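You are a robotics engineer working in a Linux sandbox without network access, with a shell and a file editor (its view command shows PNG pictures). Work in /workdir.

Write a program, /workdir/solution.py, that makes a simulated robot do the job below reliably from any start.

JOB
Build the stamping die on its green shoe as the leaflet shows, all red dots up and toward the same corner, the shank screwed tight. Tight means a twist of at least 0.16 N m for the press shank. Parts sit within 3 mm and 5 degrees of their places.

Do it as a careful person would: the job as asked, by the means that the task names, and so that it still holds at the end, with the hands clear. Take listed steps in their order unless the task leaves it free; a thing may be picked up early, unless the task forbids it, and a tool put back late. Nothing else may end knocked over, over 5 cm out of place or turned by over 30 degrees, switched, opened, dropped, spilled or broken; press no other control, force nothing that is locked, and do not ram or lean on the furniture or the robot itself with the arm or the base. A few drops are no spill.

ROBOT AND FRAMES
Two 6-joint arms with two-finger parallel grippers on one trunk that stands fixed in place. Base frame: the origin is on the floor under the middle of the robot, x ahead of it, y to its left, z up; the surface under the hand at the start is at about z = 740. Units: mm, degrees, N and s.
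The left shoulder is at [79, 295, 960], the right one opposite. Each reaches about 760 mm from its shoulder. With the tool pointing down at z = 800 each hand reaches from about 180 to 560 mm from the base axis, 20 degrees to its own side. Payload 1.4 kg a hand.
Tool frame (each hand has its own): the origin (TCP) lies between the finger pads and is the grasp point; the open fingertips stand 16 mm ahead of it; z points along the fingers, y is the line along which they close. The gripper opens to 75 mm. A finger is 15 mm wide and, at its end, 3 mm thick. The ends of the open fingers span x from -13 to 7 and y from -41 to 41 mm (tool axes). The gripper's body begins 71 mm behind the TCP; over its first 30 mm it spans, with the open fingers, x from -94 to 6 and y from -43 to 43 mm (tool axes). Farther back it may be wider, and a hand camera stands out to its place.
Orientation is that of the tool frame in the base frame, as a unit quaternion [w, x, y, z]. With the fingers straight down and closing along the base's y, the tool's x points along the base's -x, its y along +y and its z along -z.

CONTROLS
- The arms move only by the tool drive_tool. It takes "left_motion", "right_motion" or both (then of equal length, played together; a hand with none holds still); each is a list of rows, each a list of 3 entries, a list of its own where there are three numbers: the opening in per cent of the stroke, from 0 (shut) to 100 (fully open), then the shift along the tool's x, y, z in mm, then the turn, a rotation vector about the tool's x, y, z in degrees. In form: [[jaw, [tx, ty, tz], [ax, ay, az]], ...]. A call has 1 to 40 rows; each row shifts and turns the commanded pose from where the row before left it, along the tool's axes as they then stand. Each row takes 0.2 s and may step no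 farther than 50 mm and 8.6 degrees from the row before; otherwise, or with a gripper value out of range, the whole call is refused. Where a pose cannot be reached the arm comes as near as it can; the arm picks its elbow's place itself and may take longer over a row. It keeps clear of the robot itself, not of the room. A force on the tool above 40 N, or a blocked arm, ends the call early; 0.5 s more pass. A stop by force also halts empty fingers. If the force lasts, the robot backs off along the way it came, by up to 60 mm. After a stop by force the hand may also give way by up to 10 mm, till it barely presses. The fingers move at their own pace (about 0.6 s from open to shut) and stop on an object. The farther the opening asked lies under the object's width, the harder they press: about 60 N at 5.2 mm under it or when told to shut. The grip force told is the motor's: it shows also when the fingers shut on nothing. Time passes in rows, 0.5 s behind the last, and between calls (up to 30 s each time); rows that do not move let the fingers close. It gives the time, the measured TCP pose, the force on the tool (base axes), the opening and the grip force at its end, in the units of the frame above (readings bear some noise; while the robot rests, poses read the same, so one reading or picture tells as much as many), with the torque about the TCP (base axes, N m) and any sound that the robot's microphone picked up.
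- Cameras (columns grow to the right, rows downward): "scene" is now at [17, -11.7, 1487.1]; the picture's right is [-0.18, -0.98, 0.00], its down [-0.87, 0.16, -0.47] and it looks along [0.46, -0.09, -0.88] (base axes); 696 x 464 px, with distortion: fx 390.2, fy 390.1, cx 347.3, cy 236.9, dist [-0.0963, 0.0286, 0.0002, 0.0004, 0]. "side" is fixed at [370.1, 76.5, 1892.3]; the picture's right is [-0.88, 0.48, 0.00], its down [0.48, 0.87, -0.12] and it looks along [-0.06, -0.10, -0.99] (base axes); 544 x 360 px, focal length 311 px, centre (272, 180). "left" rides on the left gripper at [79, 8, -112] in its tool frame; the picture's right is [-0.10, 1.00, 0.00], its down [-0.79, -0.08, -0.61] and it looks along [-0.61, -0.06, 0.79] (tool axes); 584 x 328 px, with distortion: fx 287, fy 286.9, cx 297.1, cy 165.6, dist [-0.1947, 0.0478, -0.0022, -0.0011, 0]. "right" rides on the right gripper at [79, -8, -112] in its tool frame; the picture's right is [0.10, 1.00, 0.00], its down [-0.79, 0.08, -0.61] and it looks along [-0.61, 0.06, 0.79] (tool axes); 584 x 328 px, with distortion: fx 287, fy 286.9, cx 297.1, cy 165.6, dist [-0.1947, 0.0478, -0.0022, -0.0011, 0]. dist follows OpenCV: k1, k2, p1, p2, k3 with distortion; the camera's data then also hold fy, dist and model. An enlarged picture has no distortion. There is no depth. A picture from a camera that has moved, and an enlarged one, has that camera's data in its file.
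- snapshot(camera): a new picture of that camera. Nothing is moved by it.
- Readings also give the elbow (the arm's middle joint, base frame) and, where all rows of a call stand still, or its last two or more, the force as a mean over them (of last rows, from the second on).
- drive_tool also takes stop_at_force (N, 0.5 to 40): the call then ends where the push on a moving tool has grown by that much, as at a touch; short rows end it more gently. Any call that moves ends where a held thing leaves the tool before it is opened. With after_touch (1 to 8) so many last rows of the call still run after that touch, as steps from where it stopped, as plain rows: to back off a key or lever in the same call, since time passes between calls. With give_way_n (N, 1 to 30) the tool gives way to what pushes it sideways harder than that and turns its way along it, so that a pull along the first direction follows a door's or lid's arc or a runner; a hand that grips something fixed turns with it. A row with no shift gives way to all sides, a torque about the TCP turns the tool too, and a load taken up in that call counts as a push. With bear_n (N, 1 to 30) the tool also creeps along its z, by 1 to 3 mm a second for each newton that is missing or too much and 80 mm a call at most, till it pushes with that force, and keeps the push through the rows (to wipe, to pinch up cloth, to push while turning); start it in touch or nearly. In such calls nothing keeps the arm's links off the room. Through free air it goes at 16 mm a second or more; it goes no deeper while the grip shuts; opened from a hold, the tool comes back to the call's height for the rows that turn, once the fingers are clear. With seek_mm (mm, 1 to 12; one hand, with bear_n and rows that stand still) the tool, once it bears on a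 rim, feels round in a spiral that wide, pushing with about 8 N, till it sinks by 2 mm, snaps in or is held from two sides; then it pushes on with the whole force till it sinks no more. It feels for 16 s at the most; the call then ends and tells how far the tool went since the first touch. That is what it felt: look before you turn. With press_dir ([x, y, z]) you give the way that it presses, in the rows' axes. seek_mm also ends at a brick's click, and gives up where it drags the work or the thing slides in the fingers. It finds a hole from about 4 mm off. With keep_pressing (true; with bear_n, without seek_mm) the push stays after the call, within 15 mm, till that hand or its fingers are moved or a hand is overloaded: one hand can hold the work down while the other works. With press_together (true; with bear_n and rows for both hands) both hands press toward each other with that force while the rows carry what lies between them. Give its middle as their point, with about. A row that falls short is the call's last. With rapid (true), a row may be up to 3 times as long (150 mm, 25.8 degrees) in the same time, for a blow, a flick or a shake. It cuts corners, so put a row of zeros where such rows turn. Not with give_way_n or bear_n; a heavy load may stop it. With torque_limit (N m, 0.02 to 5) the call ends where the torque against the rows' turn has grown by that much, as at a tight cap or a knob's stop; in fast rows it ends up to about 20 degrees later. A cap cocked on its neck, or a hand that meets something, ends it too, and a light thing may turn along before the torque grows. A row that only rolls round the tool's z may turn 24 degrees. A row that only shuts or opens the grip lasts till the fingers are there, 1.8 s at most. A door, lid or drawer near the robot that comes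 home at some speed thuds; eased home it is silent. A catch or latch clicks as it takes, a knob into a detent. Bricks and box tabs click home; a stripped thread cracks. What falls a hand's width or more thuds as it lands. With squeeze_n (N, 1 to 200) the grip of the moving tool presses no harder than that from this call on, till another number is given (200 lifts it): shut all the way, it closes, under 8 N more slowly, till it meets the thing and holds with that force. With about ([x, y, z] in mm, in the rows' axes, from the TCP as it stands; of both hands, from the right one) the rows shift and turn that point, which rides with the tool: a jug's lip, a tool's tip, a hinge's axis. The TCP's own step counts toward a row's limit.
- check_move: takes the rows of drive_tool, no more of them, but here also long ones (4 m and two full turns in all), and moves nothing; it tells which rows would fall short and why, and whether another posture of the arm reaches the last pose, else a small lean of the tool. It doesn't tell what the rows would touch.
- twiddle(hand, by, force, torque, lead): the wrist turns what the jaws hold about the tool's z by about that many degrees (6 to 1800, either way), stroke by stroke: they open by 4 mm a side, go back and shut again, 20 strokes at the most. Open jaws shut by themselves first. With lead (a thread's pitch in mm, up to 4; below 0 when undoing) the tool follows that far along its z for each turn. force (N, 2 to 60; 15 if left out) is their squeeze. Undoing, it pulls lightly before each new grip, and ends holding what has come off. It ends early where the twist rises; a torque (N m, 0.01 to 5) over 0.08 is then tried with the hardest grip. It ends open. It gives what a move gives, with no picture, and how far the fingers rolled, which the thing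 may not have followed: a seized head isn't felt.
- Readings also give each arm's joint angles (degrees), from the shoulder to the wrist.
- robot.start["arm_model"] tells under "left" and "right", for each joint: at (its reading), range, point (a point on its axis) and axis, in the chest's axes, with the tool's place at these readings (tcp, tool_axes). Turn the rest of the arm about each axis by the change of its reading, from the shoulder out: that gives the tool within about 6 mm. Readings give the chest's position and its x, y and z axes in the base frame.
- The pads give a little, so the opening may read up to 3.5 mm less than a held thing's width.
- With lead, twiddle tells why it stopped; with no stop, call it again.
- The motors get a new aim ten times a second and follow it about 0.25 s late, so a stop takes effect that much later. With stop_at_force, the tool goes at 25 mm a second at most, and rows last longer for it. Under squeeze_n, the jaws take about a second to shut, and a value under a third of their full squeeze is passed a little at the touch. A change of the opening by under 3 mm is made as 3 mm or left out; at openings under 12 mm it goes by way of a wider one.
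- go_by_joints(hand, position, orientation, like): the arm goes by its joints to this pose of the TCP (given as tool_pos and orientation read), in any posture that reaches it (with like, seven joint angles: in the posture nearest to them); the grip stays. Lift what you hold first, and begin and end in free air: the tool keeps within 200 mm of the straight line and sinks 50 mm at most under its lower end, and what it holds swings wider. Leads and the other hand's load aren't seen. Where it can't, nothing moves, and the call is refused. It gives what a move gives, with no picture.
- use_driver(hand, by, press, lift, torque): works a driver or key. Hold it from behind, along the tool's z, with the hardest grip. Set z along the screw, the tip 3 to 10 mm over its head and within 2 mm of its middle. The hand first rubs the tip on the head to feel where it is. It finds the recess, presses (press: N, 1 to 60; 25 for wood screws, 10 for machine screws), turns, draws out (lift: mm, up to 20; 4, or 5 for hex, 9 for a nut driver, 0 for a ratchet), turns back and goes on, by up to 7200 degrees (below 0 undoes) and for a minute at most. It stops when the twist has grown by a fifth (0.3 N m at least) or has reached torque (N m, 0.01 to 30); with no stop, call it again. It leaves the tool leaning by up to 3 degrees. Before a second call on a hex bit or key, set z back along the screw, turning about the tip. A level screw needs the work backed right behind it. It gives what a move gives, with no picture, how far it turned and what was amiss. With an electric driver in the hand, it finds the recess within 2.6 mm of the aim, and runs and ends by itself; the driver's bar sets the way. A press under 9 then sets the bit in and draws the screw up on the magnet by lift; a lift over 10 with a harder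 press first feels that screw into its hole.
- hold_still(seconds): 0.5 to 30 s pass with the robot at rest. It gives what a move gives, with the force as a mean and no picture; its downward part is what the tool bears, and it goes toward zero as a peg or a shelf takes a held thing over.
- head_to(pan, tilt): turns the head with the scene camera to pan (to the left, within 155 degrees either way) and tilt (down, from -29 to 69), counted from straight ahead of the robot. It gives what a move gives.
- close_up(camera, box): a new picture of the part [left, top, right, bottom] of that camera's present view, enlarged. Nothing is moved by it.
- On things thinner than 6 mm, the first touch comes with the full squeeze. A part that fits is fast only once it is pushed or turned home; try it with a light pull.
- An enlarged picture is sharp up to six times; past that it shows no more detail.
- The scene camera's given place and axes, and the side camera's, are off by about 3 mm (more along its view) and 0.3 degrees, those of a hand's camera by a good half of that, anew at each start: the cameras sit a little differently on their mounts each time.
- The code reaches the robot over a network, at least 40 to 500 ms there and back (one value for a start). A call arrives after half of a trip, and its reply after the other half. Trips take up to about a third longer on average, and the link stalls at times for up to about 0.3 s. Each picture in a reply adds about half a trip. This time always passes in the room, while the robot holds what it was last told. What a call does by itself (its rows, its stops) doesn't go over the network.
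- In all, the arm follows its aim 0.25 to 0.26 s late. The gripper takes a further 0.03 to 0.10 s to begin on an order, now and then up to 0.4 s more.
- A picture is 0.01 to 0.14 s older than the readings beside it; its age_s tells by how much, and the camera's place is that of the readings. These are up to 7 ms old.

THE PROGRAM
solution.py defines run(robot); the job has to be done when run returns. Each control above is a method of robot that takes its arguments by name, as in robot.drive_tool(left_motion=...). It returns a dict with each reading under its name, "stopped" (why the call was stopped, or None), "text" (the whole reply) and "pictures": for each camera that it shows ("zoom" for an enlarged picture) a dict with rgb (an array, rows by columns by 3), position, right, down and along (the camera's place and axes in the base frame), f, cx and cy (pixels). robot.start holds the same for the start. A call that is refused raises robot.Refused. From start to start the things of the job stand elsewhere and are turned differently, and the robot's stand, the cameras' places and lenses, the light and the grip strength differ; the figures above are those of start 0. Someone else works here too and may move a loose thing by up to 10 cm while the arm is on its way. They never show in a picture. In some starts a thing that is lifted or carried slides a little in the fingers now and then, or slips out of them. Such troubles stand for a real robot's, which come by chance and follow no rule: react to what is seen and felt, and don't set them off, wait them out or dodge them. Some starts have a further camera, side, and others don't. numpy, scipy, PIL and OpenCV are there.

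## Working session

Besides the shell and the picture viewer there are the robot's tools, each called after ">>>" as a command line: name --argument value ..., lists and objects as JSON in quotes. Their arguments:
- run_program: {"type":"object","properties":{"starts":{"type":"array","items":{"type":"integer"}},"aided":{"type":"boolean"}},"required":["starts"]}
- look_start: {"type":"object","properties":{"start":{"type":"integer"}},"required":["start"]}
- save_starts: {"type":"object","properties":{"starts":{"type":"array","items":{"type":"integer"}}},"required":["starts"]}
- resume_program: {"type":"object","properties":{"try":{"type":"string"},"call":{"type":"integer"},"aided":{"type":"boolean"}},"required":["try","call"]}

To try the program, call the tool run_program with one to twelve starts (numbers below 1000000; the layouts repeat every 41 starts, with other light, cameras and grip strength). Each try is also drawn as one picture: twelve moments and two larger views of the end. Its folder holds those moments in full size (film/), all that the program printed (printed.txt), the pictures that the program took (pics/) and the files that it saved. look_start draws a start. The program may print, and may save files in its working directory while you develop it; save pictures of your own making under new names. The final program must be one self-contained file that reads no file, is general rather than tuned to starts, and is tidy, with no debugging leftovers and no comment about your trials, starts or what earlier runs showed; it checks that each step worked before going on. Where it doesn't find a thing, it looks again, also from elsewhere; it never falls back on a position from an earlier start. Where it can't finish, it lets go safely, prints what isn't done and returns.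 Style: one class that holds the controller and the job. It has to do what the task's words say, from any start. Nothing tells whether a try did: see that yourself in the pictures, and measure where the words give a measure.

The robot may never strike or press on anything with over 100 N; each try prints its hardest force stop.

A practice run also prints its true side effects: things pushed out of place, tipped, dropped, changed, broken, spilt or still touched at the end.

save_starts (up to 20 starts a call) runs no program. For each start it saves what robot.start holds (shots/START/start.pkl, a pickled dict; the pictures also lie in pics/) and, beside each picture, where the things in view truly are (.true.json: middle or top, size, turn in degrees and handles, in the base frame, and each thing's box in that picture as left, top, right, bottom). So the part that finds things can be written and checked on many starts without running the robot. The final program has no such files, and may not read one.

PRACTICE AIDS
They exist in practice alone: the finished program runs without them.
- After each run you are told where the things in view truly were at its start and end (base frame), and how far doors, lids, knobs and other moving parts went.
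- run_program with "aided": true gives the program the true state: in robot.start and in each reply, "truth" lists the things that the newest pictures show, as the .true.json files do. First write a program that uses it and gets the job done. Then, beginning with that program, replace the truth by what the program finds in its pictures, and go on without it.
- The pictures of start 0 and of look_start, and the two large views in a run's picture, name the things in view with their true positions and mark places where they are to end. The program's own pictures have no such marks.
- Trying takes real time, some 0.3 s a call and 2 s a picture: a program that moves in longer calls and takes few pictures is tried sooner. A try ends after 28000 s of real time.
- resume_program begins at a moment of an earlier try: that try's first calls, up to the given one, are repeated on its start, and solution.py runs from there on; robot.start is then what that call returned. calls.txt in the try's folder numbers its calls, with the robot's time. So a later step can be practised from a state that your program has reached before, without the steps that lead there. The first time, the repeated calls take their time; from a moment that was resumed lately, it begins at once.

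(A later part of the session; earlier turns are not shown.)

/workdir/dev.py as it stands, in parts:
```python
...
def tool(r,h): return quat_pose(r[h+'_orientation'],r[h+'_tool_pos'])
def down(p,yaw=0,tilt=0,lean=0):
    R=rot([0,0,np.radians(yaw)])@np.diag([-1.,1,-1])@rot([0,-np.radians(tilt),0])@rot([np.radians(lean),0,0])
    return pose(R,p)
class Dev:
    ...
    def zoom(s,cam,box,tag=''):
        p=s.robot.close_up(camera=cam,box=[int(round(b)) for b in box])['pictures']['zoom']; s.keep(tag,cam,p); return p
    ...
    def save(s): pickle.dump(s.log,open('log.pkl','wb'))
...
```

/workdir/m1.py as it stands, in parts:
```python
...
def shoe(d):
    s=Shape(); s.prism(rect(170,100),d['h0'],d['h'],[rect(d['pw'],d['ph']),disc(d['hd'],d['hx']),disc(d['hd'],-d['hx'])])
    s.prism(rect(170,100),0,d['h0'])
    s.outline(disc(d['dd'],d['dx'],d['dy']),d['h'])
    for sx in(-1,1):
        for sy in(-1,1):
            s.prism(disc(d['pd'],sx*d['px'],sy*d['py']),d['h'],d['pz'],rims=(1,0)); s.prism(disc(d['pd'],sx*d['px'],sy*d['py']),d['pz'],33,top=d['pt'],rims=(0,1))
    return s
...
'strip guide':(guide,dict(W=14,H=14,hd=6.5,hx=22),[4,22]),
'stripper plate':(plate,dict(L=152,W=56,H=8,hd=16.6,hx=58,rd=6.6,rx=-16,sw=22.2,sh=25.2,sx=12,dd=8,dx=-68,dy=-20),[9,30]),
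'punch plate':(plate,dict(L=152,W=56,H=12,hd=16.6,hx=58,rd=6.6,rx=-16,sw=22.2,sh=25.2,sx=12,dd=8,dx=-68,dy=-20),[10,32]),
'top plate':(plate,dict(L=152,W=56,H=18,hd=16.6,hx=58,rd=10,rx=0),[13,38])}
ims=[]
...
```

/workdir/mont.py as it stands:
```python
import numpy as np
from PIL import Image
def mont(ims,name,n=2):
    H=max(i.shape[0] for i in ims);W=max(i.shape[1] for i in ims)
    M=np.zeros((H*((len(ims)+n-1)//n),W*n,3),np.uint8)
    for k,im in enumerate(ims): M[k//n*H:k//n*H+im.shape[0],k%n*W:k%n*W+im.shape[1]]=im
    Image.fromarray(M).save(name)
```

```bash
cd /workdir
mkdir -p src; cat > src/a_geometry.py <<'EOF'
"""Builds the stamping die on its shoe.

The head camera finds the parts.  Each is then picked up and set in its seat under the hand's own
camera, which measures the held part and the die in one picture by fitting their edges.
Units: mm, N, s; angles in radians unless a name or a call says degrees.  Poses are 4x4 matrices.
"""
import itertools

import cv2
import numpy as np
from scipy.spatial import ConvexHull
from scipy.spatial.transform import Rotation

DEG = np.pi / 180
TABLE = 740.0
X, Y, Z = np.eye(3)


# ---------------------------------------------------------------------------------- poses

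def rot(vector):
    return cv2.Rodrigues(np.asarray(vector, float))[0]


def rotvec(R):
    return Rotation.from_matrix(R).as_rotvec()


def pose(p=(0, 0, 0), R=np.eye(3)):
    T = np.eye(4)
    T[:3, :3], T[:3, 3] = R, p
    return T


def turn(axis, angle, about=(0, 0, 0)):
    R = rot(np.multiply(axis, angle))
    return pose(about - R @ about, R)


def inv(T):
    return np.linalg.inv(T)


def apply(T, points):
    return np.asarray(points) @ np.swapaxes(T[..., :3, :3], -1, -2) + (T[:3, 3] if T.ndim == 2 else T[:, None, :3, 3])


def offset(A, B):
    """The shift and the turn that lead from pose A to pose B, in their parent's axes."""
    return np.r_[B[:3, 3] - A[:3, 3], rotvec(B[:3, :3] @ A[:3, :3].T)]


def moved(T, step):
    return pose(T[:3, 3] + step[:3], rot(step[3:]) @ T[:3, :3])


def norm(v):
    return float(np.linalg.norm(v))


def spread(shift, degrees):
    """The covariance of a pose, from its standard deviations along and about the three axes."""
    return np.diag(np.r_[np.broadcast_to(shift, 3), np.broadcast_to(degrees, 3) * DEG] ** 2 + 1e-10)


EOF
cat > src/b_shapes.py <<'EOF'
# --------------------------------------------------------------------------------- shapes

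def rect(length, width, x=0, y=0):
    return 4, x, y, length / 2, width / 2


def disc(diameter, x=0, y=0):
    return 16, x, y, diameter / 2, diameter / 2


class Shape:
    """A body as the cameras and the planner know it: edge samples, convex solids, coloured spots."""

    def __init__(self, spacing=2.0):
        self.spacing = spacing
        self.edges = np.zeros((0, 7))       # point, tangent, radius of the tube whose outline is seen
        self.solids = []                    # half-spaces of a solid and of the holes through it
        self.boxes = []                     # middle, half sizes, whether it is round
        self.spots = []                     # point on the surface, its colour

    def line(self, a, b, radii=(0, 0)):
        a, b = np.array(a, float), np.array(b, float)
        n = max(2, round(norm(b - a) / self.spacing))
        s = (np.arange(n)[:, None] + 0.5) / n
        rows = np.c_[a + s * (b - a), np.tile((b - a) / norm(b - a), (n, 1)), radii[0] + s * (radii[1] - radii[0])]
        self.edges = np.vstack([self.edges, rows])
        return self

    def outline(self, figure, z, tube=0):
        sides, x, y, a, b = figure
        if sides == 4:
            corners = [(x - a, y - b, z), (x + a, y - b, z), (x + a, y + b, z), (x - a, y + b, z)]
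            for i in range(4):
                self.line(corners[i - 1], corners[i])
        else:
            n = 16 if a < 5 else 28 if a < 10 else 40
            c, s = np.cos(np.arange(n) * 2 * np.pi / n), np.sin(np.arange(n) * 2 * np.pi / n)
            self.edges = np.vstack([self.edges, np.c_[x + a * c, y + a * s, z + 0 * c, -s, c, 0 * c, tube + 0 * c]])
        return self

    @staticmethod
    def half_spaces(figure, z0, z1, grow, slope=0):
        sides, x, y, a, b = figure
        k = np.arange(sides)
        c, s = np.cos(k * 2 * np.pi / sides), np.sin(k * 2 * np.pi / sides)
        reach = np.where(k % 2, b, a) * (np.cos(np.pi / sides) if sides > 4 and grow < 0 else 1) + grow
        walls = np.c_[c, s, slope + 0 * c, reach + c * x + s * y + slope * z0]
        return np.vstack([walls, [0, 0, 1, z1 + grow], [0, 0, -1, grow - z0]])

    def solid(self, figure, z0, z1, holes=(), slope=0):
        sides, x, y, a, b = figure
        self.solids.append((self.half_spaces(figure, z0, z1, -0.15, slope),
                            [self.half_spaces(hole, z0, z1, 0.15) for hole in holes]))
        self.boxes.append((np.array([x, y, (z0 + z1) / 2]), np.array([a, b, (z1 - z0) / 2]), sides > 4))
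        return self

    def prism(self, figure, z0, z1, holes=(), top=None, rims=(True, True)):
        """An upright box or cylinder with holes through it; with `top`, a cone that ends in this diameter."""
        sides, x, y, a, _ = figure
        upper = figure if top is None else disc(top, x, y)
        for rim, z, shown in zip((figure, upper), (z0, z1), rims):
            if shown:
                self.outline(rim, z)
        for hole in holes:
            self.outline(hole, z0).outline(hole, z1)
        for n, cx, cy, dx, dy in (figure, *holes):
            if n == 4:
                for i, j in itertools.product((-1, 1), repeat=2):
                    self.line((cx + i * dx, cy + j * dy, z0), (cx + i * dx, cy + j * dy, z1))
        if sides > 4:
            for side in (-1, 1):
                self.line((x, y, z0), (x, y, z1), (side * a, side * upper[3]))
        return self.solid(figure, z0, z1, holes, (a - upper[3]) / (z1 - z0))

    def hull(self, points):
        planes = np.unique(ConvexHull(points).equations.round(5), axis=0)
        self.solids.append((planes * [1, 1, 1, -1], []))
        return self

    def paint(self, colour, xs, ys, zs):
        self.spots += [(np.array(p, float), colour) for p in itertools.product(xs, ys, zs)]
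        return self

    def dot(self, diameter, x, y, z):
        return self.outline(disc(diameter, x, y), z).paint("red", (x - 1, x + 1), (y - 1, y + 1), (z,))

    def contour(self, eye):
        """The points and tangents of the edges, with the outlines of round faces as seen from `eye`."""
        points, tangents, radii = self.edges[:, :3], self.edges[:, 3:6], self.edges[:, 6:]
        side = np.cross(tangents, eye - points)
        distance = np.linalg.norm(side, axis=1, keepdims=True) + 1e-9
        side /= distance
        k = np.minimum(np.abs(radii) / distance, 1)
        return points + radii * side * np.sqrt(1 - k * k) + np.abs(radii) * k * np.cross(side, tangents), tangents

    def hides(self, eye, points):
        """Which of the points this body hides from `eye`."""
        def span(planes, index):
            rate = (eye - points[index]) @ planes[:, :3].T
            t = (planes[:, 3] - points[index] @ planes[:, :3].T) / np.where(np.abs(rate) < 1e-9, 1e-9, rate)
            return np.where(rate <= -1e-9, t, 0).max(1), np.where(rate > -1e-9, t, 1).min(1)

        hidden = np.zeros(len(points), bool)
        for planes, holes in self.solids:
            index = np.flatnonzero(~hidden)
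            enter, leave = span(planes, index)
            keep = enter < leave
            for hole in holes:
                index, enter, leave = index[keep], enter[keep], leave[keep]
                a, b = span(hole, index)
                keep = (a > enter + 1e-9) | (b < leave - 1e-9)
            hidden[index[keep]] = True
        return hidden

    def distance(self, points):
        """The signed distance of points from the body, its holes taken as filled."""
        nearest = np.full(points.shape[:-1], np.inf)
        for middle, half, is_round in self.boxes:
            d = np.abs(points - middle)
            if is_round:
                d = np.stack([np.hypot(d[..., 0], d[..., 1]) - half[0], d[..., 2] - half[2]], -1)
            else:
                d = d - half
            nearest = np.minimum(nearest, np.linalg.norm(np.maximum(d, 0), axis=-1) + np.minimum(d.max(-1), 0))
        return nearest

    def bounds(self):
        return (np.min([m - h for m, h, _ in self.boxes], 0), np.max([m + h for m, h, _ in self.boxes], 0))


PILLAR_HOLES = [disc(16.6, -58), disc(16.6, 58)]
PUNCH_HOLES = [disc(6.5, -16), rect(22.2, 25.2, 12)]


def shoe_shape():
    shape = Shape(3).prism(rect(170, 100), 14, 24, [rect(65.6, 41.6), disc(17, -58), disc(17, 58)])
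    shape.prism(rect(170, 100), 0, 14, rims=(True, False)).dot(12, -74, -39.5, 24)
    for x, y in itertools.product((-22, 22), (-29, 29)):
        shape.prism(disc(5, x, y), 24, 30.5, rims=(False, False))
        shape.prism(disc(5, x, y), 30.5, 33, top=2.6, rims=(False, True))
    return shape.paint("green", (-20, 0, 20), (-8, 8), (14,)).paint("grey", (-45, 0, 45, 75), (-42, 42), (24,))


def plate_shape(height, colour, holes):
    shape = Shape(3).prism(rect(152, 56), 0, height, PILLAR_HOLES + holes)
    return shape.paint(colour, (-50, -30, -10, 10, 30, 50), (-20, 20), (0, height))


def spring_shape():
    shape = Shape().solid(disc(27), 1, 31, [disc(19.5)])
    for side in (-1, 1):
        shape.outline(disc(23.2), 29.4, side * 2.6).outline(disc(23.2), 2.6, side * 2.6)
        shape.line((0, 0, 6), (0, 0, 26), (side * 14, side * 14))
    for angle in np.arange(8) * 45 * DEG:
        shape.paint("blue", (11.6 * np.cos(angle),), (11.6 * np.sin(angle),), (0, 32))
    return shape


def leaflet_shape():
    shape = Shape(12).prism(rect(297, 420), -3, 0, rims=(False, True))
    return shape


SHAPES = {
    "shoe": shoe_shape(),
    "insert": Shape().prism(rect(64, 40), 0, 20, PUNCH_HOLES).dot(8, -25, -13.2, 20)
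                     .paint("dark", (-8, -3, 28), (-16, 16), (0, 20)).paint("dark", (-26,), (4, 14), (0, 20)),
    "guide": Shape().prism(rect(68, 14), 0, 14, [disc(6.5, -22), disc(6.5, 22)])
                    .paint("gold", (-30, -13, 0, 13, 30), (-3, 3), (0, 14))
                    .paint("gold", (-25, -8, 8, 25), (-7, 7), (7,)),
    "pillar": Shape().prism(disc(13), 0, 4.7, top=16, rims=(True, False))
                     .prism(disc(16), 4.7, 107.3, rims=(False, False))
                     .prism(disc(16), 107.3, 112, top=13, rims=(False, True)),
    "stripper": plate_shape(8, "dark", PUNCH_HOLES).dot(8, -68, -20, 8),
    "spring": spring_shape(),
    "punch plate": plate_shape(12, "grey", PUNCH_HOLES).dot(8, -68, -20, 12),
    "round punch": Shape(1.5).prism(disc(5.5), 0, 49, rims=(True, False))
                             .prism(disc(13), 49, 58, rims=(True, False))
                             .prism(disc(13), 58, 59, top=11.6, rims=(False, True)),
    "square punch": Shape().prism(rect(21, 24), 0, 49, rims=(True, False))
                           .prism(rect(27, 30), 49, 58.3, rims=(True, False))
                           .prism(rect(26.2, 29.2), 58.3, 59, rims=(False, True))
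                           .paint("gold", (-10.5, 10.5), (-6, 6), (10, 22, 34))
                           .paint("gold", (-5, 5), (-12, 12), (10, 22, 34)),
    "top plate": plate_shape(18, "orange", [disc(10)]),
    "shank": Shape(1.5).prism(disc(7.6), 0, 2, top=9.8, rims=(True, False))
                       .prism(disc(9.8), 2, 7, rims=(False, False))
                       .prism(disc(28), 7, 19).prism(disc(24), 19, 45, rims=(False, False))
                       .prism(disc(24), 45, 47, top=20, rims=(True, True))
                       .paint("dark", (-8.5, 8.5), (-8.5, 8.5), (24, 32, 40))
                       .paint("dark", (-10, 10), (-10, 10), (13,)),
    "rest": Shape().prism(disc(40), 0, 10, [disc(11.8)]).paint("dark", (-10, 10), (-10, 0, 10), (10,)),
    "block": Shape(4).prism(rect(210, 56), 0, 30, [disc(18, -75), disc(18, -25), disc(7.8, 25), rect(23.7, 26.6, 75)])
                     .paint("wood", (-95, -50, 0, 50, 97), (-20, 20), (30,)),
    "leaflet": leaflet_shape(),
}

EOF
cat > src/c_sight.py <<'EOF'

# ---------------------------------------------------------------------------------- sight

class Frame:
    """A pose within a parent frame (the base frame if None), the covariance of it, and the body there."""

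    def __init__(self, T, parent=None, cov=None, shape=None):
        self.T, self.parent, self.cov, self.shape = T, parent, cov, shape

    def world(self):
        return self.T if self.parent is None else self.parent.world() @ self.T

    def rides_on(self, other):
        return self is other or (self.parent is not None and self.parent.rides_on(other))

    def jacobian(self, points):
        """How base-frame points that ride on this frame move with its shift and turn: n x 3 x 6."""
        R = np.eye(3) if self.parent is None else self.parent.world()[:3, :3]
        arms = points - self.world()[:3, 3]
        swing = np.cross(R.T[None], arms[:, None]).transpose(0, 2, 1)
        return np.concatenate([np.broadcast_to(R, swing.shape), swing], 2)


class View:
    """An enlarged picture, which has no distortion, and the frame of its camera."""

    def __init__(self, picture, camera, blockers):
        self.camera, self.blockers = camera, blockers
        self.f, self.centre = picture["f"], np.array([picture["cx"], picture["cy"]])
        self.rgb = picture["rgb"]
        self.size = np.array(self.rgb.shape[1::-1])
        self.image = cv2.GaussianBlur(self.rgb.astype(np.float32), (0, 0), 0.9)
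        self.edge_maps = {}

    def project(self, points):
        local = apply(inv(self.camera.world()), points)
        return self.f * local[:, :2] / np.maximum(local[:, 2:], 1e-3) + self.centre, local

    def visible(self, points, bodies):
        pixels, local = self.project(points)
        index = np.flatnonzero((local[:, 2] > 5) & (pixels > 3).all(1) & (pixels < self.size - 4).all(1))
        eye = self.camera.world()[:3, 3]
        for body in dict.fromkeys([*self.blockers, *bodies]):
            T = inv(body.world())
            index = index[~body.shape.hides(apply(T, eye), apply(T, points[index]))]
        return index

    def contour(self, body):
        T = body.world()
        points, tangents = body.shape.contour(apply(inv(T), self.camera.world()[:3, 3]))
        return apply(T, points), tangents @ T[:3, :3].T

    def visible_edges(self, bodies):
        """For each body, the indices of its edge samples that are in sight."""
        points = [self.contour(body)[0] for body in bodies]
        index = self.visible(np.vstack(points), bodies)
        ends = np.cumsum([0] + [len(p) for p in points])
        return {body: index[(index >= a) & (index < b)] - a for body, a, b in zip(bodies, ends, ends[1:])}

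    def samples(self, seen, free):
        """Pixels and normals of edge samples, and how the pixels move with the free frames."""
        R = self.camera.world()[:3, :3]
        out = []
        for body, index in seen.items():
            points, tangents = (a[index] for a in self.contour(body))
            pixels, local = self.project(points)
            normals = np.cross(local, tangents @ R)[:, :2]
            normals /= np.linalg.norm(normals, axis=1, keepdims=True) + 1e-9
            flow = (R.T[None, :2] - (local[:, :2] / local[:, 2:])[..., None] * R.T[2]) * (self.f / local[:, 2])[:, None, None]
            J = np.zeros((len(index), 2, 6 * len(free)))
            for k, frame in enumerate(free):
                sign = body.rides_on(frame) - self.camera.rides_on(frame)
                if sign:
                    J[..., 6 * k:6 * k + 6] = sign * flow @ frame.jacobian(points)
            out.append((pixels, normals, J))
        return [np.concatenate(column) for column in zip(*out)]

    def edges_near(self, pixels, normals, width, count=4):
        """The offsets and strengths of the strongest edges across each sample."""
        steps = np.arange(-width - 2, width + 3)
        profile = 0
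        for aside in (-1.5, 0, 1.5):
            at = (pixels + aside * normals[:, ::-1] * [-1, 1])[:, None] + steps[:, None] * normals[:, None]
            profile = profile + cv2.remap(self.image, at.astype(np.float32), None, cv2.INTER_LINEAR,
                                          borderMode=cv2.BORDER_REPLICATE) / 3
        slope = np.linalg.norm(profile[:, 2:] - profile[:, :-2], axis=2) / 2
        a, b, c = slope[:, :-2], slope[:, 1:-1], slope[:, 2:]
        strengths = np.where((b >= a) & (b > c), b, 0)
        offsets = steps[2:-2] + np.clip(0.5 * (a - c) / np.minimum(a - 2 * b + c, -1e-6), -1, 1)
        best = np.argsort(-strengths, axis=1)[:, :count]
        strengths = np.take_along_axis(strengths, best, 1)
        return np.take_along_axis(offsets, best, 1), strengths ** 2 / (strengths ** 2 + 3.0 ** 2)

    def edge_map(self, step):
        """For eight directions, how near each pixel of a picture reduced by `step` lies to such an edge."""
        if 1 not in self.edge_maps:
            gx, gy = (cv2.Sobel(self.image, -1, *d) / 8 for d in ((1, 0), (0, 1)))
            xx, yy, xy = (gx * gx).sum(2), (gy * gy).sum(2), (gx * gy).sum(2)
            power = np.hypot(xx - yy, 2 * xy)
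            angle = np.arctan2(2 * xy, xx - yy)
            strength = power / (power + 3.5 ** 2)
            self.edge_maps[1] = [strength * np.clip(np.cos(angle - k * np.pi / 4), 0, 1) ** 3 for k in range(8)]
        key = ("reduced", step)
        if key not in self.edge_maps:
            maps = [cv2.dilate(m, np.ones((step | 1, step | 1)))[::step, ::step] for m in self.edge_maps[1]]
            self.edge_maps[key] = np.pad([cv2.GaussianBlur(m, (0, 0), 0.8) for m in maps], ((0, 0), (1, 1), (1, 1)))
        return self.edge_maps[key]

    def support(self, seen):
        """The share of the edge samples that lie on an edge of the picture."""
        if sum(map(len, seen.values())) < 8:
            return 0.0
        pixels, normals, _ = self.samples(seen, [])
        offsets, weights = self.edges_near(pixels, normals, 3)
        return float((weights * np.exp(-(offsets / 1.6) ** 2)).max(1).mean())

    def refine(self, seen, free, prior, widths):
        """Moves the free frames till the edges meet the picture's.  Returns what the picture tells of them."""
        stiffness = np.zeros((6 * len(free),) * 2)
        for k, frame in enumerate(free):
            stiffness[6 * k:6 * k + 6, 6 * k:6 * k + 6] = np.linalg.inv(frame.cov)
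        information = 0 * stiffness
        if sum(map(len, seen.values())) < 8:
            return information
        for width in widths:
            pixels, normals, J = self.samples(seen, free)
            J = np.einsum("ni,nij->nj", normals, J)
            offsets, weights = self.edges_near(pixels, normals, width)
            pull = stiffness @ np.concatenate([offset(frame.T, T) for frame, T in zip(free, prior)])
            step = np.zeros(len(pull))
            for sigma in np.geomspace(width / 2.2, max(0.7, width / 5), 4):
                likely = weights * np.exp(-0.5 * ((offsets - (J @ step)[:, None]) / sigma) ** 2)
                likely /= (likely.sum(1, keepdims=True) + 0.15) * (1.5 * sigma) ** 2
                information = (J * likely.sum(1)[:, None]).T @ J
                step = np.linalg.solve(information + stiffness, J.T @ (likely * offsets).sum(1) + pull)
            for k, frame in enumerate(free):
                frame.T = moved(frame.T, step[6 * k:6 * k + 6])
        return information

    def guesses(self, seen, frame, count, budget=40000):
        """Tries a grid of poses over the frame's spread; returns the best distinct ones and the grid's step."""
        pixels, normals, J = self.samples(seen, [frame])
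        keep = np.linspace(0, len(pixels) - 1, min(len(pixels), 130)).astype(int)
        root = np.linalg.cholesky(frame.cov)
        pixels, normals, J = pixels[keep], normals[keep], J[keep] @ root
        _, reach, modes = np.linalg.svd(np.einsum("ni,nij->nj", normals, J) / np.sqrt(len(keep)), full_matrices=False)
        step = 2
        while np.prod(2 * np.floor(2.8 * reach / step + 0.4) + 1) > 3 * budget:
            step += 1
        ticks = [np.arange(-n, n + 1) * step / max(r, 1e-6) for r, n in zip(reach, (2.8 * reach / step + 0.4).astype(int))]
        grid = np.stack(np.meshgrid(*ticks, indexing="ij"), -1).reshape(-1, 6)
        grid = grid[(grid ** 2).sum(1) < 3.3 ** 2]
        maps = self.edge_map(step)
        plane = np.round(np.arctan2(normals[:, 1], normals[:, 0]) / np.pi * 8).astype(np.int32) % 8
        motion, trials = (J @ modes.T / step).astype(np.float32), grid.astype(np.float32)
        column, row = (np.clip(trials @ motion[:, a].T + (pixels[:, a] / step + 1.5).astype(np.float32),
                               0, maps.shape[2 - a] - 1).astype(np.int32) for a in (0, 1))
        scores = maps.ravel()[(plane * maps.shape[1] + row) * maps.shape[2] + column].mean(1)
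        scores -= 0.004 * (grid ** 2).sum(1)
        found = []
        while len(found) < count and scores.max() > -1:
            best = np.argmax(scores)
            found.append((float(scores[best]), moved(frame.T, root @ modes.T @ grid[best])))
            scores[np.linalg.norm((grid - grid[best]) * reach, axis=1) < 2.1 * step] = -1
        return found, step

    def search(self, bodies, frame, count=5):
        """Finds the pose of one frame within its spread.  Returns how well the bodies' edges then fit."""
        prior = frame.T
        seen = self.visible_edges(bodies)
        if sum(map(len, seen.values())) < 12:
            return 0.0
        found, step = self.guesses(seen, frame, count)
        results = []
        for _, frame.T in found:
            self.refine(seen, [frame], [prior], (2 * step + 2, step + 2, 4))
            seen_now = self.visible_edges(bodies)
            self.refine(seen_now, [frame], [prior], (4, 3))
            away = offset(prior, frame.T)
            support = self.support(seen_now)
            results.append((support - 0.003 * away @ np.linalg.solve(frame.cov, away), support, frame.T))
        _, support, frame.T = max(results, key=lambda result: result[0])
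        return support

EOF
cat > src/d_arm.py <<'EOF'

# ------------------------------------------------------------------------------------ arm

def turns(axis, angles):
    return Rotation.from_rotvec(np.multiply.outer(angles, axis)).as_matrix()


class Arm:
    """Kinematics of one arm.  Joint angles are counted about base z, three times y, z and x of the level arm."""

    UPPER, FORE, WRIST, SHOULDER = 264.0, np.array([245.0, 60.0]), 74.0, 20.0
    TCP = np.array([44.0, 0.0, 166.3])      # from the crossing of the last two axes, in tool axes
    TOOL = rot(Y * 90 * DEG)

    def __init__(self, name, start):
        model = start["arm_model"][name]
        self.name, self.side = name, 1 if name == "left" else -1
        self.base = np.add(start["chest position"], np.multiply(model["point"][0], [1, 1, 0]))
        sign = -self.side * np.array([1, -self.side, -self.side, -self.side, -1, 1])
        ranges = np.delete(model["range"], 2, axis=0) - np.array([0, 0, 90, 0, 90, 0])[:, None]
        self.limits = np.sort(sign[:, None] * ranges, axis=1) * DEG

    def joints_at(self, q):
        """Shoulder, elbow, wrist pitch joint and wrist crossing for n x 6 joint angles: n x 4 x 3."""
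        pitch = np.cumsum(q[:, 1:4], axis=1)
        c, s = np.cos(pitch).T, np.sin(pitch).T
        out = np.cumsum([self.SHOULDER + 0 * c[0], self.UPPER * s[0], self.FORE @ [c[1], s[1]], self.WRIST * c[2]], 0).T
        up = np.cumsum([0 * c[0], self.UPPER * c[0], self.FORE @ [-s[1], c[1]], -self.WRIST * s[2]], 0).T
        return self.base + np.stack([out * np.cos(q[:, :1]), out * np.sin(q[:, :1]), up], -1)

    def forward(self, q):
        many = np.atleast_2d(q)
        T = np.tile(np.eye(4), (len(many), 1, 1))
        T[:, :3, :3] = (turns(Z, many[:, 0]) @ turns(Y, many[:, 1:4].sum(1)) @ turns(Z, many[:, 4])
                        @ turns(X, many[:, 5]) @ self.TOOL)
        T[:, :3, 3] = self.joints_at(many)[:, 3] + T[:, :3, :3] @ self.TCP
        return T if np.ndim(q) == 2 else T[0]

    def inverse(self, T):
        """Joint angles for tool poses, and the room in degrees that is left to the nearest joint limit."""
        many = T.reshape(-1, 4, 4)
        wrist = many[:, :3, 3] - many[:, :3, :3] @ self.TCP - self.base
        swing = np.arctan2(wrist[:, 1], wrist[:, 0])
        M = turns(Z, -swing) @ many[:, :3, :3] @ self.TOOL.T
        pitch = np.arctan2(-M[:, 2, 0], M[:, 0, 0])
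        out = np.hypot(wrist[:, 0], wrist[:, 1]) - self.SHOULDER - self.WRIST * np.cos(pitch)
        up = wrist[:, 2] + self.WRIST * np.sin(pitch)
        span, fore = np.hypot(out, up), norm(self.FORE)
        cosine = (span ** 2 - self.UPPER ** 2 - fore ** 2) / (2 * self.UPPER * fore)
        bend = np.arccos(np.clip(cosine, -1, 1))
        shoulder = np.arctan2(out, up) - np.arctan2(fore * np.sin(bend), self.UPPER + fore * np.cos(bend))
        elbow = bend - np.arctan2(*self.FORE)
        q = np.c_[swing, shoulder, elbow, pitch - shoulder - elbow, np.arcsin(np.clip(M[:, 1, 0], -1, 1)),
                  np.arctan2(-M[:, 1, 2], M[:, 1, 1])]
        room = np.minimum(q - self.limits[:, 0], self.limits[:, 1] - q).min(1) / DEG
        room = np.minimum(room, (bend / DEG - 12) / 2 - 50 * np.maximum(cosine - 1, 0))
        return (q, room) if T.ndim == 3 else (q[0], room[0])

EOF
cat > build.py <<'EOF'
import glob
src=''.join(open(f).read() for f in sorted(glob.glob('/workdir/src/*.py')))
open('/workdir/sol.py','w').write(src)
print(len(src.splitlines()),'lines')
EOF
python3 build.py; python3 -c "
from sol import *
import pickle,dev
np.set_printoptions(precision=2,suppress=True,linewidth=150)
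s=pickle.load(open('shots/0/start.pkl','rb'))
L=pickle.load(open('runs/005_start0/log.pkl','rb'))
for h in('left','right'):
  a=Arm(h,s); print(a.limits.T/DEG)
  for l in L[5:20:4]:
    T=dev.tool(l[3],h); q,room=a.inverse(T); print(q/DEG,l[3][h+'_joint angles'],round(room,1),np.abs(a.forward(q)-T).max().round(4))
"
```

```text
504 lines
[[-173.  -88.  -88.  -88.  -88. -118.]
 [ 148.  118.   85.   88.   88.  118.]]
[-18.89  -9.97  26.09  52.76 -46.26  61.74] [18.8, -10.0, 0.0, 116.1, 52.8, 43.7, -61.8] 35.2 0.0
[ 0.12  2.5   7.67 79.49 -0.23  0.58] [-0.2, 2.5, 0.0, 97.7, 79.4, 89.8, -0.6] 8.5 0.0
[ 0.12  2.52  7.64 79.49 -0.23  0.58] [-0.2, 2.5, 0.0, 97.7, 79.4, 89.8, -0.6] 8.5 0.0
[ 0.17  2.46  7.71 79.49 -0.23  0.62] [-0.2, 2.5, 0.0, 97.7, 79.4, 89.8, -0.6] 8.5 0.0
[[-148.  -88.  -88.  -88.  -88. -118.]
 [ 173.  118.   85.   88.   88.  118.]]
[ 24.89   5.58   1.95  82.54  -0.15 117.65] [24.9, 5.6, 0.0, 92.0, 82.5, 90.1, 117.8] 0.4 0.0
[ 0.18  9.03  0.18 80.45  0.11  0.53] [0.2, 8.9, 0.0, 90.3, 80.4, 89.9, 0.5] 7.6 0.0
[ 1.68 28.76  1.27 39.7  -0.83  1.65] [1.7, 28.7, 0.0, 91.3, 39.7, 90.8, 1.7] 32.8 0.0
[-24.73   0.18  43.31  45.19  14.98 -84.72] [-24.7, 0.1, 0.0, 133.3, 45.2, 75.0, -84.6] 33.3 0.0
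```

```bash
cd /workdir; cat > solution.py <<'EOF'
import sys,time
sys.path.insert(0,'/workdir')
from dev import *
import sol
def joint_move(d,arm,q1):
    h=arm.name; q0,_=arm.inverse(tool(d.r,h))
    T0,T1=arm.forward(q0),arm.forward(q1)
    n=int(max(2,np.abs(q1-q0).max()/np.radians(5),np.linalg.norm(T0[:3,3]-T1[:3,3])/25))+1
    Ts=arm.forward(np.linspace(q0,q1,n+1)); rows=[]
    for A,B in zip(Ts,Ts[1:]): rows+=d.rows(h,A,B,45,8)
    for i in range(0,len(rows),40):
        d.r=d.robot.drive_tool(**{h+'_motion':rows[i:i+40]})
        if d.r['stopped']: print('stopped',d.r['stopped']); break
def run(robot):
    t0=time.time()
    d=Dev(robot); truth=robot.start['truth']; arms={h:sol.Arm(h,robot.start) for h in('left','right')}
    pickle.dump(robot.start,open('start.pkl','wb'))
    park={h:np.radians([85*a.side,-10,25,70,0,0]) for h,a in arms.items()}
    for h,a in arms.items(): joint_move(d,a,park[h])
    r=robot.snapshot(camera='scene'); p=r['pictures']['scene']; d.keep('all','scene',p); truth=r['truth']
    pickle.dump(truth,open('truth.pkl','wb'))
    t1=time.time()
    for y0,y1 in((-780,-100),(-250,430)):
        u=project(p,[[x,y,z] for x in(170,800) for y in(y0,y1) for z in(740,800)]); lo=np.maximum(u.min(0),0); hi=np.minimum(u.max(0),[696,464])
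        d.zoom('scene',[*lo,*hi],'half')
    for t in truth:
        if t['name'] in('guide pillar','round punch'): continue
        u=project(p,t['centre'])[0]; w=58 if t['name']!='leaflet' else 170
        d.zoom('scene',[max(0,u[0]-w),max(0,u[1]-w*2/3),min(696,u[0]+w),min(464,u[1]+w*2/3)],t['name'])
    print('zooms',len(d.log),time.time()-t1)
    rng=np.random.default_rng(0)
    for h,a in arms.items():
        big=[t for t in truth if max(t['size'][:2])>60 and t['name'] not in('leaflet','tool block')]; k=0
        joint_move(d,a,np.radians([0,0,15,70,0,0]))
        for it in range(4000):
            t=big[rng.integers(len(big))]; c=np.array(t['centre'])
            T=down(c+[0,0,0],yaw=rng.uniform(-180,180),tilt=rng.uniform(-30,25),lean=rng.uniform(-10,10))
            T[:3,3]-=T[:3,:3]@np.array([-.3,0,.95])*rng.uniform(140,170)
            q,room=a.inverse(T)
            if room<6 or T[2,3]<890 or T[0,3]>560 or T[0,3]<260 or (T@[79,0,-112,1])[0]<200 and (T@[79,0,-112,1])[2]<950: continue
            joint_move(d,a,q); d.zoom(h,[80,0,510,240],t['name']); k+=1
            if k==(14 if h=='right' else 6): break
        joint_move(d,a,np.radians([0,0,15,70,0,0])); joint_move(d,a,park[h])
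    d.save(); print('real',time.time()-t0)
EOF
```

```text
(no output)
```

>>> run_program --starts '[1,4,6,13]' --aided true

```text
start 1: the program ran to its end; ended at 135 s after 63 calls; force stops 0; side effects: none; picture: runs/006_start1/film.png
truly, at the start (base frame, mm): die shoe middle [535.0, -143.0, 756.0], turned 57.0 degrees; die insert middle [394.0, -161.0, 750.0], turned -121.0 degrees; guide pillar middle [510.0, -347.0, 802.0], turned -82.0 degrees; strip guide middle [470.0, 69.0, 747.0], turned 121.0 degrees; die spring middle [642.0, -388.0, 756.0], turned 25.0 degrees; guide pillar middle [517.0, -397.0, 802.0], turned -82.0 degrees; strip guide middle [311.0, -261.0, 747.0], turned -179.0 degrees; die spring middle [756.0, -361.0, 756.0], turned 132.0 degrees; stripper plate middle [385.0, 16.0, 744.0], turned -92.0 degrees; punch plate middle [494.0, 261.0, 746.0], turned 120.0 degrees; round punch middle [524.0, -446.0, 775.0], turned -82.0 degrees; square punch middle [338.0, -319.0, 769.0], turned 8.0 degrees; top plate middle [573.0, 52.0, 749.0], turned 69.0 degrees; press shank middle [611.0, -327.0, 753.0], turned -119.0 degrees; shank rest middle [430.0, -440.0, 745.0], turned -90.0 degrees; tool block middle [520.0, -421.0, 755.0], turned -82.0 degrees
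truly, at the end (base frame, mm): die shoe middle [535.0, -143.0, 756.0], turned 57.0 degrees; die insert middle [394.0, -161.0, 750.0], turned -121.0 degrees; guide pillar middle [510.0, -347.0, 802.0], turned -82.0 degrees; strip guide middle [470.0, 69.0, 747.0], turned 121.0 degrees; die spring middle [642.0, -388.0, 756.0], turned 25.0 degrees; guide pillar middle [517.0, -397.0, 802.0], turned -82.0 degrees; strip guide middle [311.0, -261.0, 747.0], turned -179.0 degrees; die spring middle [756.0, -361.0, 756.0], turned 132.0 degrees; stripper plate middle [385.0, 16.0, 744.0], turned -92.0 degrees; punch plate middle [494.0, 261.0, 746.0], turned 120.0 degrees; round punch middle [524.0, -446.0, 775.0], turned -82.0 degrees; square punch middle [338.0, -319.0, 769.0], turned 8.0 degrees; top plate middle [573.0, 52.0, 749.0], turned 69.0 degrees; press shank middle [611.0, -327.0, 753.0], turned -119.0 degrees; shank rest middle [430.0, -440.0, 745.0], turned -90.0 degrees
zooms 15 11.1054527759552
real 107.66029405593872

start 4: the program ran to its end; ended at 168 s after 64 calls; force stops 0; side effects: none; picture: runs/006_start4/film.png
truly, at the start (base frame, mm): die shoe middle [450.0, -304.0, 756.0], turned -95.0 degrees; die insert middle [326.0, -367.0, 750.0], turned 129.0 degrees; guide pillar middle [501.0, -507.0, 802.0], turned -90.0 degrees; strip guide middle [550.0, -178.0, 747.0], turned -155.0 degrees; die spring middle [569.0, -261.0, 756.0], turned 105.0 degrees; guide pillar middle [501.0, -557.0, 802.0], turned -90.0 degrees; strip guide middle [443.0, -90.0, 747.0], turned -177.0 degrees; die spring middle [399.0, -456.0, 756.0], turned 79.0 degrees; stripper plate middle [337.0, 37.0, 744.0], turned 5.0 degrees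; punch plate middle [320.0, -190.0, 746.0], turned 74.0 degrees; round punch middle [501.0, -607.0, 775.0], turned -90.0 degrees; square punch middle [707.0, -575.0, 769.0], turned -5.0 degrees; top plate middle [577.0, -31.0, 749.0], turned -127.0 degrees; press shank middle [565.0, -389.0, 753.0], turned -115.0 degrees; shank rest middle [430.0, -590.0, 745.0], turned -90.0 degrees; tool block middle [501.0, -582.0, 755.0], turned -90.0 degrees
truly, at the end (base frame, mm): die shoe middle [450.0, -304.0, 756.0], turned -95.0 degrees; die insert middle [326.0, -367.0, 750.0], turned 129.0 degrees; guide pillar middle [501.0, -507.0, 802.0], turned -90.0 degrees; strip guide middle [550.0, -178.0, 747.0], turned -155.0 degrees; die spring middle [569.0, -261.0, 756.0], turned 105.0 degrees; guide pillar middle [501.0, -557.0, 802.0], turned -90.0 degrees; strip guide middle [443.0, -90.0, 747.0], turned -177.0 degrees; die spring middle [399.0, -456.0, 756.0], turned 79.0 degrees; stripper plate middle [337.0, 37.0, 744.0], turned 5.0 degrees; punch plate middle [320.0, -190.0, 746.0], turned 74.0 degrees; round punch middle [501.0, -607.0, 775.0], turned -90.0 degrees; square punch middle [707.0, -575.0, 769.0], turned -5.0 degrees; top plate middle [577.0, -31.0, 749.0], turned -127.0 degrees; press shank middle [565.0, -389.0, 753.0], turned -115.0 degrees; shank rest middle [430.0, -590.0, 745.0], turned -90.0 degrees
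zooms 15 12.217550277709961
real 132.98697972297668

start 6: the program ran to its end; ended at 139 s after 64 calls; force stops 0; side effects: none; picture: runs/006_start6/film.png
truly, at the start (base frame, mm): die shoe middle [429.0, -268.0, 756.0], turned 171.0 degrees; die insert middle [265.0, -420.0, 750.0], turned -165.0 degrees; guide pillar middle [425.0, -482.0, 802.0], turned -92.0 degrees; strip guide middle [282.0, -186.0, 747.0], turned 176.0 degrees; die spring middle [257.0, -244.0, 756.0], turned 101.0 degrees; guide pillar middle [424.0, -532.0, 802.0], turned -92.0 degrees; strip guide middle [194.0, -46.0, 747.0], turned 70.0 degrees; die spring middle [560.0, -559.0, 756.0], turned -74.0 degrees; stripper plate middle [266.0, 57.0, 744.0], turned -92.0 degrees; punch plate middle [405.0, 158.0, 746.0], turned -131.0 degrees; round punch middle [423.0, -582.0, 775.0], turned -92.0 degrees; square punch middle [217.0, -527.0, 769.0], turned 153.0 degrees; top plate middle [481.0, -82.0, 749.0], turned 65.0 degrees; press shank middle [424.0, -397.0, 753.0], turned 40.0 degrees; tool block middle [423.0, -557.0, 755.0], turned -92.0 degrees; shank rest middle [330.0, -590.0, 745.0], turned -90.0 degrees
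truly, at the end (base frame, mm): die shoe middle [429.0, -268.0, 756.0], turned 171.0 degrees; die insert middle [265.0, -420.0, 750.0], turned -165.0 degrees; guide pillar middle [425.0, -482.0, 802.0], turned -92.0 degrees; strip guide middle [282.0, -186.0, 747.0], turned 176.0 degrees; die spring middle [257.0, -244.0, 756.0], turned 101.0 degrees; guide pillar middle [424.0, -532.0, 802.0], turned -92.0 degrees; strip guide middle [194.0, -46.0, 747.0], turned 70.0 degrees; die spring middle [560.0, -559.0, 756.0], turned -74.0 degrees; stripper plate middle [266.0, 57.0, 744.0], turned -92.0 degrees; punch plate middle [405.0, 158.0, 746.0], turned -131.0 degrees; round punch middle [423.0, -582.0, 775.0], turned -92.0 degrees; square punch middle [217.0, -527.0, 769.0], turned 153.0 degrees; top plate middle [481.0, -82.0, 749.0], turned 65.0 degrees; press shank middle [424.0, -397.0, 753.0], turned 40.0 degrees; shank rest middle [330.0, -590.0, 745.0], turned -90.0 degrees; tool block middle [423.0, -557.0, 755.0], turned -92.0 degrees
zooms 16 13.005136489868164
real 113.66958808898926

start 13: the program ran to its end; ended at 129 s after 65 calls; force stops 0; side effects: none; picture: runs/006_start13/film.png
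truly, at the start (base frame, mm): die shoe middle [451.0, -103.0, 756.0], turned -122.0 degrees; die insert middle [206.0, -158.0, 750.0], turned -64.0 degrees; guide pillar middle [469.0, -249.0, 802.0], turned -96.0 degrees; strip guide middle [324.0, -203.0, 747.0], turned 62.0 degrees; die spring middle [290.0, -109.0, 756.0], turned -108.0 degrees; guide pillar middle [464.0, -299.0, 802.0], turned -96.0 degrees; strip guide middle [347.0, 46.0, 747.0], turned -92.0 degrees; die spring middle [180.0, -254.0, 756.0], turned -78.0 degrees; stripper plate middle [229.0, 289.0, 744.0], turned -125.0 degrees; punch plate middle [222.0, 68.0, 746.0], turned 69.0 degrees; round punch middle [460.0, -349.0, 775.0], turned -96.0 degrees; square punch middle [642.0, -316.0, 769.0], turned 42.0 degrees; top plate middle [446.0, 143.0, 749.0], turned -88.0 degrees; press shank middle [533.0, -497.0, 753.0], turned -74.0 degrees; tool block middle [462.0, -324.0, 755.0], turned -96.0 degrees; shank rest middle [330.0, -390.0, 745.0], turned -90.0 degrees
truly, at the end (base frame, mm): die shoe middle [451.0, -103.0, 756.0], turned -122.0 degrees; die insert middle [206.0, -158.0, 750.0], turned -64.0 degrees; guide pillar middle [469.0, -249.0, 802.0], turned -96.0 degrees; strip guide middle [324.0, -203.0, 747.0], turned 62.0 degrees; die spring middle [290.0, -109.0, 756.0], turned -108.0 degrees; guide pillar middle [464.0, -299.0, 802.0], turned -96.0 degrees; strip guide middle [347.0, 46.0, 747.0], turned -92.0 degrees; die spring middle [180.0, -254.0, 756.0], turned -78.0 degrees; stripper plate middle [229.0, 289.0, 744.0], turned -125.0 degrees; punch plate middle [222.0, 68.0, 746.0], turned 69.0 degrees; round punch middle [460.0, -349.0, 775.0], turned -96.0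 degrees; square punch middle [642.0, -316.0, 769.0], turned 42.0 degrees; top plate middle [446.0, 143.0, 749.0], turned -88.0 degrees; press shank middle [533.0, -497.0, 753.0], turned -74.0 degrees; shank rest middle [330.0, -390.0, 745.0], turned -90.0 degrees
zooms 15 10.276435375213623
real 109.95637965202332
```

```bash
cd /workdir; ls runs; cat runs/00[6-9]*/printed.txt
```

```text
001_start0
003_start0
004_start0
005_start0
006_start1
006_start13
006_start4
006_start6
zooms 15 11.1054527759552
real 107.66029405593872
zooms 15 10.276435375213623
real 109.95637965202332
zooms 15 12.217550277709961
real 132.98697972297668
zooms 16 13.005136489868164
real 113.66958808898926
```

```bash
cd /workdir; cat > off.py <<'EOF'
import os
os.environ['OMP_NUM_THREADS']='1';os.environ['OPENBLAS_NUM_THREADS']='1'
from sol import *
import pickle,time,dev
from mont import mont
np.set_printoptions(precision=2,suppress=True,linewidth=170)
KIND={'die shoe':'shoe','die insert':'insert','strip guide':'guide','guide pillar':'pillar','stripper plate':'stripper','die spring':'spring','punch plate':'punch plate','round punch':'round punch','square punch':'square punch','top plate':'top plate','press shank':'shank','shank rest':'rest','tool block':'block','leaflet':'leaflet'}
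def true_pose(t):
    R=rot(Z*t['yaw']*DEG)
    if t['name']=='press shank' and t['tilt']>45: return pose(t['centre'],R@rot(X*-t['tilt']*DEG))@pose((0,0,-23.5))
    return pose([*t['centre'][:2],t['foot_top_z'][0]],R)
def cam_pose(p):
    U,_,V=np.linalg.svd(np.array([p['right'],p['down'],p['along']]).T); return pose(p['position'],U@V)
def draw(view,bodies,scale=1.5):
    im=cv2.resize(view.rgb,None,fx=scale,fy=scale,interpolation=cv2.INTER_CUBIC)
    seen=view.visible_edges(bodies)
    if sum(map(len,seen.values())):
      for p in view.samples(seen,[])[0]: cv2.circle(im,tuple(np.round((p*scale+(scale-1)/2)*16).astype(int)),14,(0,255,0),-1,cv2.LINE_AA,4)
    return im
def fingers(gap):
    s=Shape()
    for side in(-1,1):
        for pts in ([(7,-1,17),(-6,-1,17),(7,4,17),(-6,4,17),(7,-1,-12),(-28,-1,-12),(7,9,-12),(-28,9,-12)],[(7,-1,-12),(-28,-1,-12),(7,9,-12),(-28,9,-12),(7,-1,-63),(-63,-1,-63),(7,26,-55),(7,26,-63),(-63,26,-63)]):
            s.hull([(x,side*(gap/2+y),z) for x,y,z in pts])
    s.hull(list(itertools.product((-94,8),(-65,65),(-62,-100))))
    return s
EOF
cat > c1.py <<'EOF'
from off import *
out={}
ims=[]
for run in ('006_start1','006_start4','006_start6','006_start13'):
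    L=pickle.load(open(f'runs/{run}/log.pkl','rb')); truth=pickle.load(open(f'runs/{run}/truth.pkl','rb'))
    bodies=[Frame(true_pose(t),shape=SHAPES[KIND[t['name']]]) for t in truth if t['name'] not in('leaflet','press shank')]
    for tag,cam,p,r in L:
        if cam=='scene': continue
        T=dev.tool(r,cam); tool=Frame(T,cov=spread(9,2.5),shape=fingers(75)); v=View(p,Frame(inv(T)@cam_pose(p),tool),[tool])
        t0=time.time(); near=[b for b in bodies if len(v.visible(b.T[None,:3,3],[]))]
        s=v.search(near,tool); 
        for b in near: b.cov=spread((.3,.3,.1),(.02,.02,.3))
        pr=[T]+[b.T for b in near]; v.refine(v.visible_edges(near),[tool]+near,pr,(4,3,3)); s2=v.support(v.visible_edges(near))
        if len(ims)<6 and s2<0.6: ims.append(draw(v,near,1))
        for b,t in zip(near,pr[1:]): b.T=t
        e=offset(T,tool.T); print(run,cam,f'{s:.2f} {s2:.2f} {time.time()-t0:.1f}s',e[:3],e[3:]/DEG) if s2<0.65 or run=='006_start1' else 0
        out.setdefault((run,cam),[]).append((T,tool.T,s2))
pickle.dump(out,open('cal.pkl','wb'))
if ims: mont(ims,'v/a.png')
EOF
python3 c1.py
```

```text
006_start1 left 0.84 0.84 0.1s [10.06 -2.58  7.82] [-1.25  0.56 -2.55]
006_start1 left 0.82 0.86 0.1s [-6.43 -5.93  2.37] [ 2.27 -3.39 -2.39]
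006_start1 left 0.76 0.77 0.2s [ 1.62 -4.38  5.49] [ 0.72 -3.35 -2.13]
006_start1 left 0.77 0.79 0.2s [ 2.31 -3.24  3.37] [ 0.32 -3.1  -2.24]
006_start1 left 0.76 0.77 0.1s [ 4.38 -2.01  9.21] [ 1.69 -2.37 -2.51]
006_start1 left 0.80 0.82 0.1s [ 2.03 -9.06  9.45] [ 0.22 -0.65 -2.22]
006_start1 right 0.76 0.79 0.1s [ 2.38 -3.73 -1.81] [-0.98  1.09  1.76]
006_start1 right 0.75 0.81 0.1s [ 3.79 -4.06 -2.76] [-0.65  0.82  1.32]
006_start1 right 0.78 0.84 0.2s [ 0.74  0.67 -0.69] [-1.6   1.5   1.72]
006_start1 right 0.77 0.81 0.1s [ 0.55 -0.02  1.65] [0.22 0.12 1.59]
006_start1 right 0.81 0.83 0.2s [ 1.89 -2.53 -0.85] [0.34 1.03 1.49]
006_start1 right 0.77 0.78 0.2s [ 1.44 -4.08 -0.75] [0.02 1.07 1.48]
006_start1 right 0.83 0.86 0.1s [ 1.73 -5.78 -2.42] [-0.49  0.86  1.43]
006_start1 right 0.69 0.73 0.1s [1.34 1.87 1.82] [ 1.47 -0.39  1.43]
006_start1 right 0.80 0.82 0.1s [-0.36 -0.96  1.75] [0.57 1.39 1.56]
006_start1 right 0.76 0.77 0.2s [-0.22 -4.07  0.01] [-0.45  1.65  1.66]
006_start1 right 0.83 0.86 0.1s [ 3.07 -3.79 -1.51] [-0.09  1.6   1.12]
006_start1 right 0.79 0.80 0.1s [ 2.35 -3.58  1.27] [1.68 1.04 2.09]
006_start1 right 0.81 0.83 0.2s [ 1.27 -5.77 -3.61] [-1.65  0.96  1.72]
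006_start1 right 0.86 0.88 0.1s [ 0.75 -2.35  0.44] [0.57 0.78 1.55]
006_start4 right 0.58 0.61 0.3s [ 0.7  -4.82  2.41] [ 2.86 -3.59 -4.71]
```

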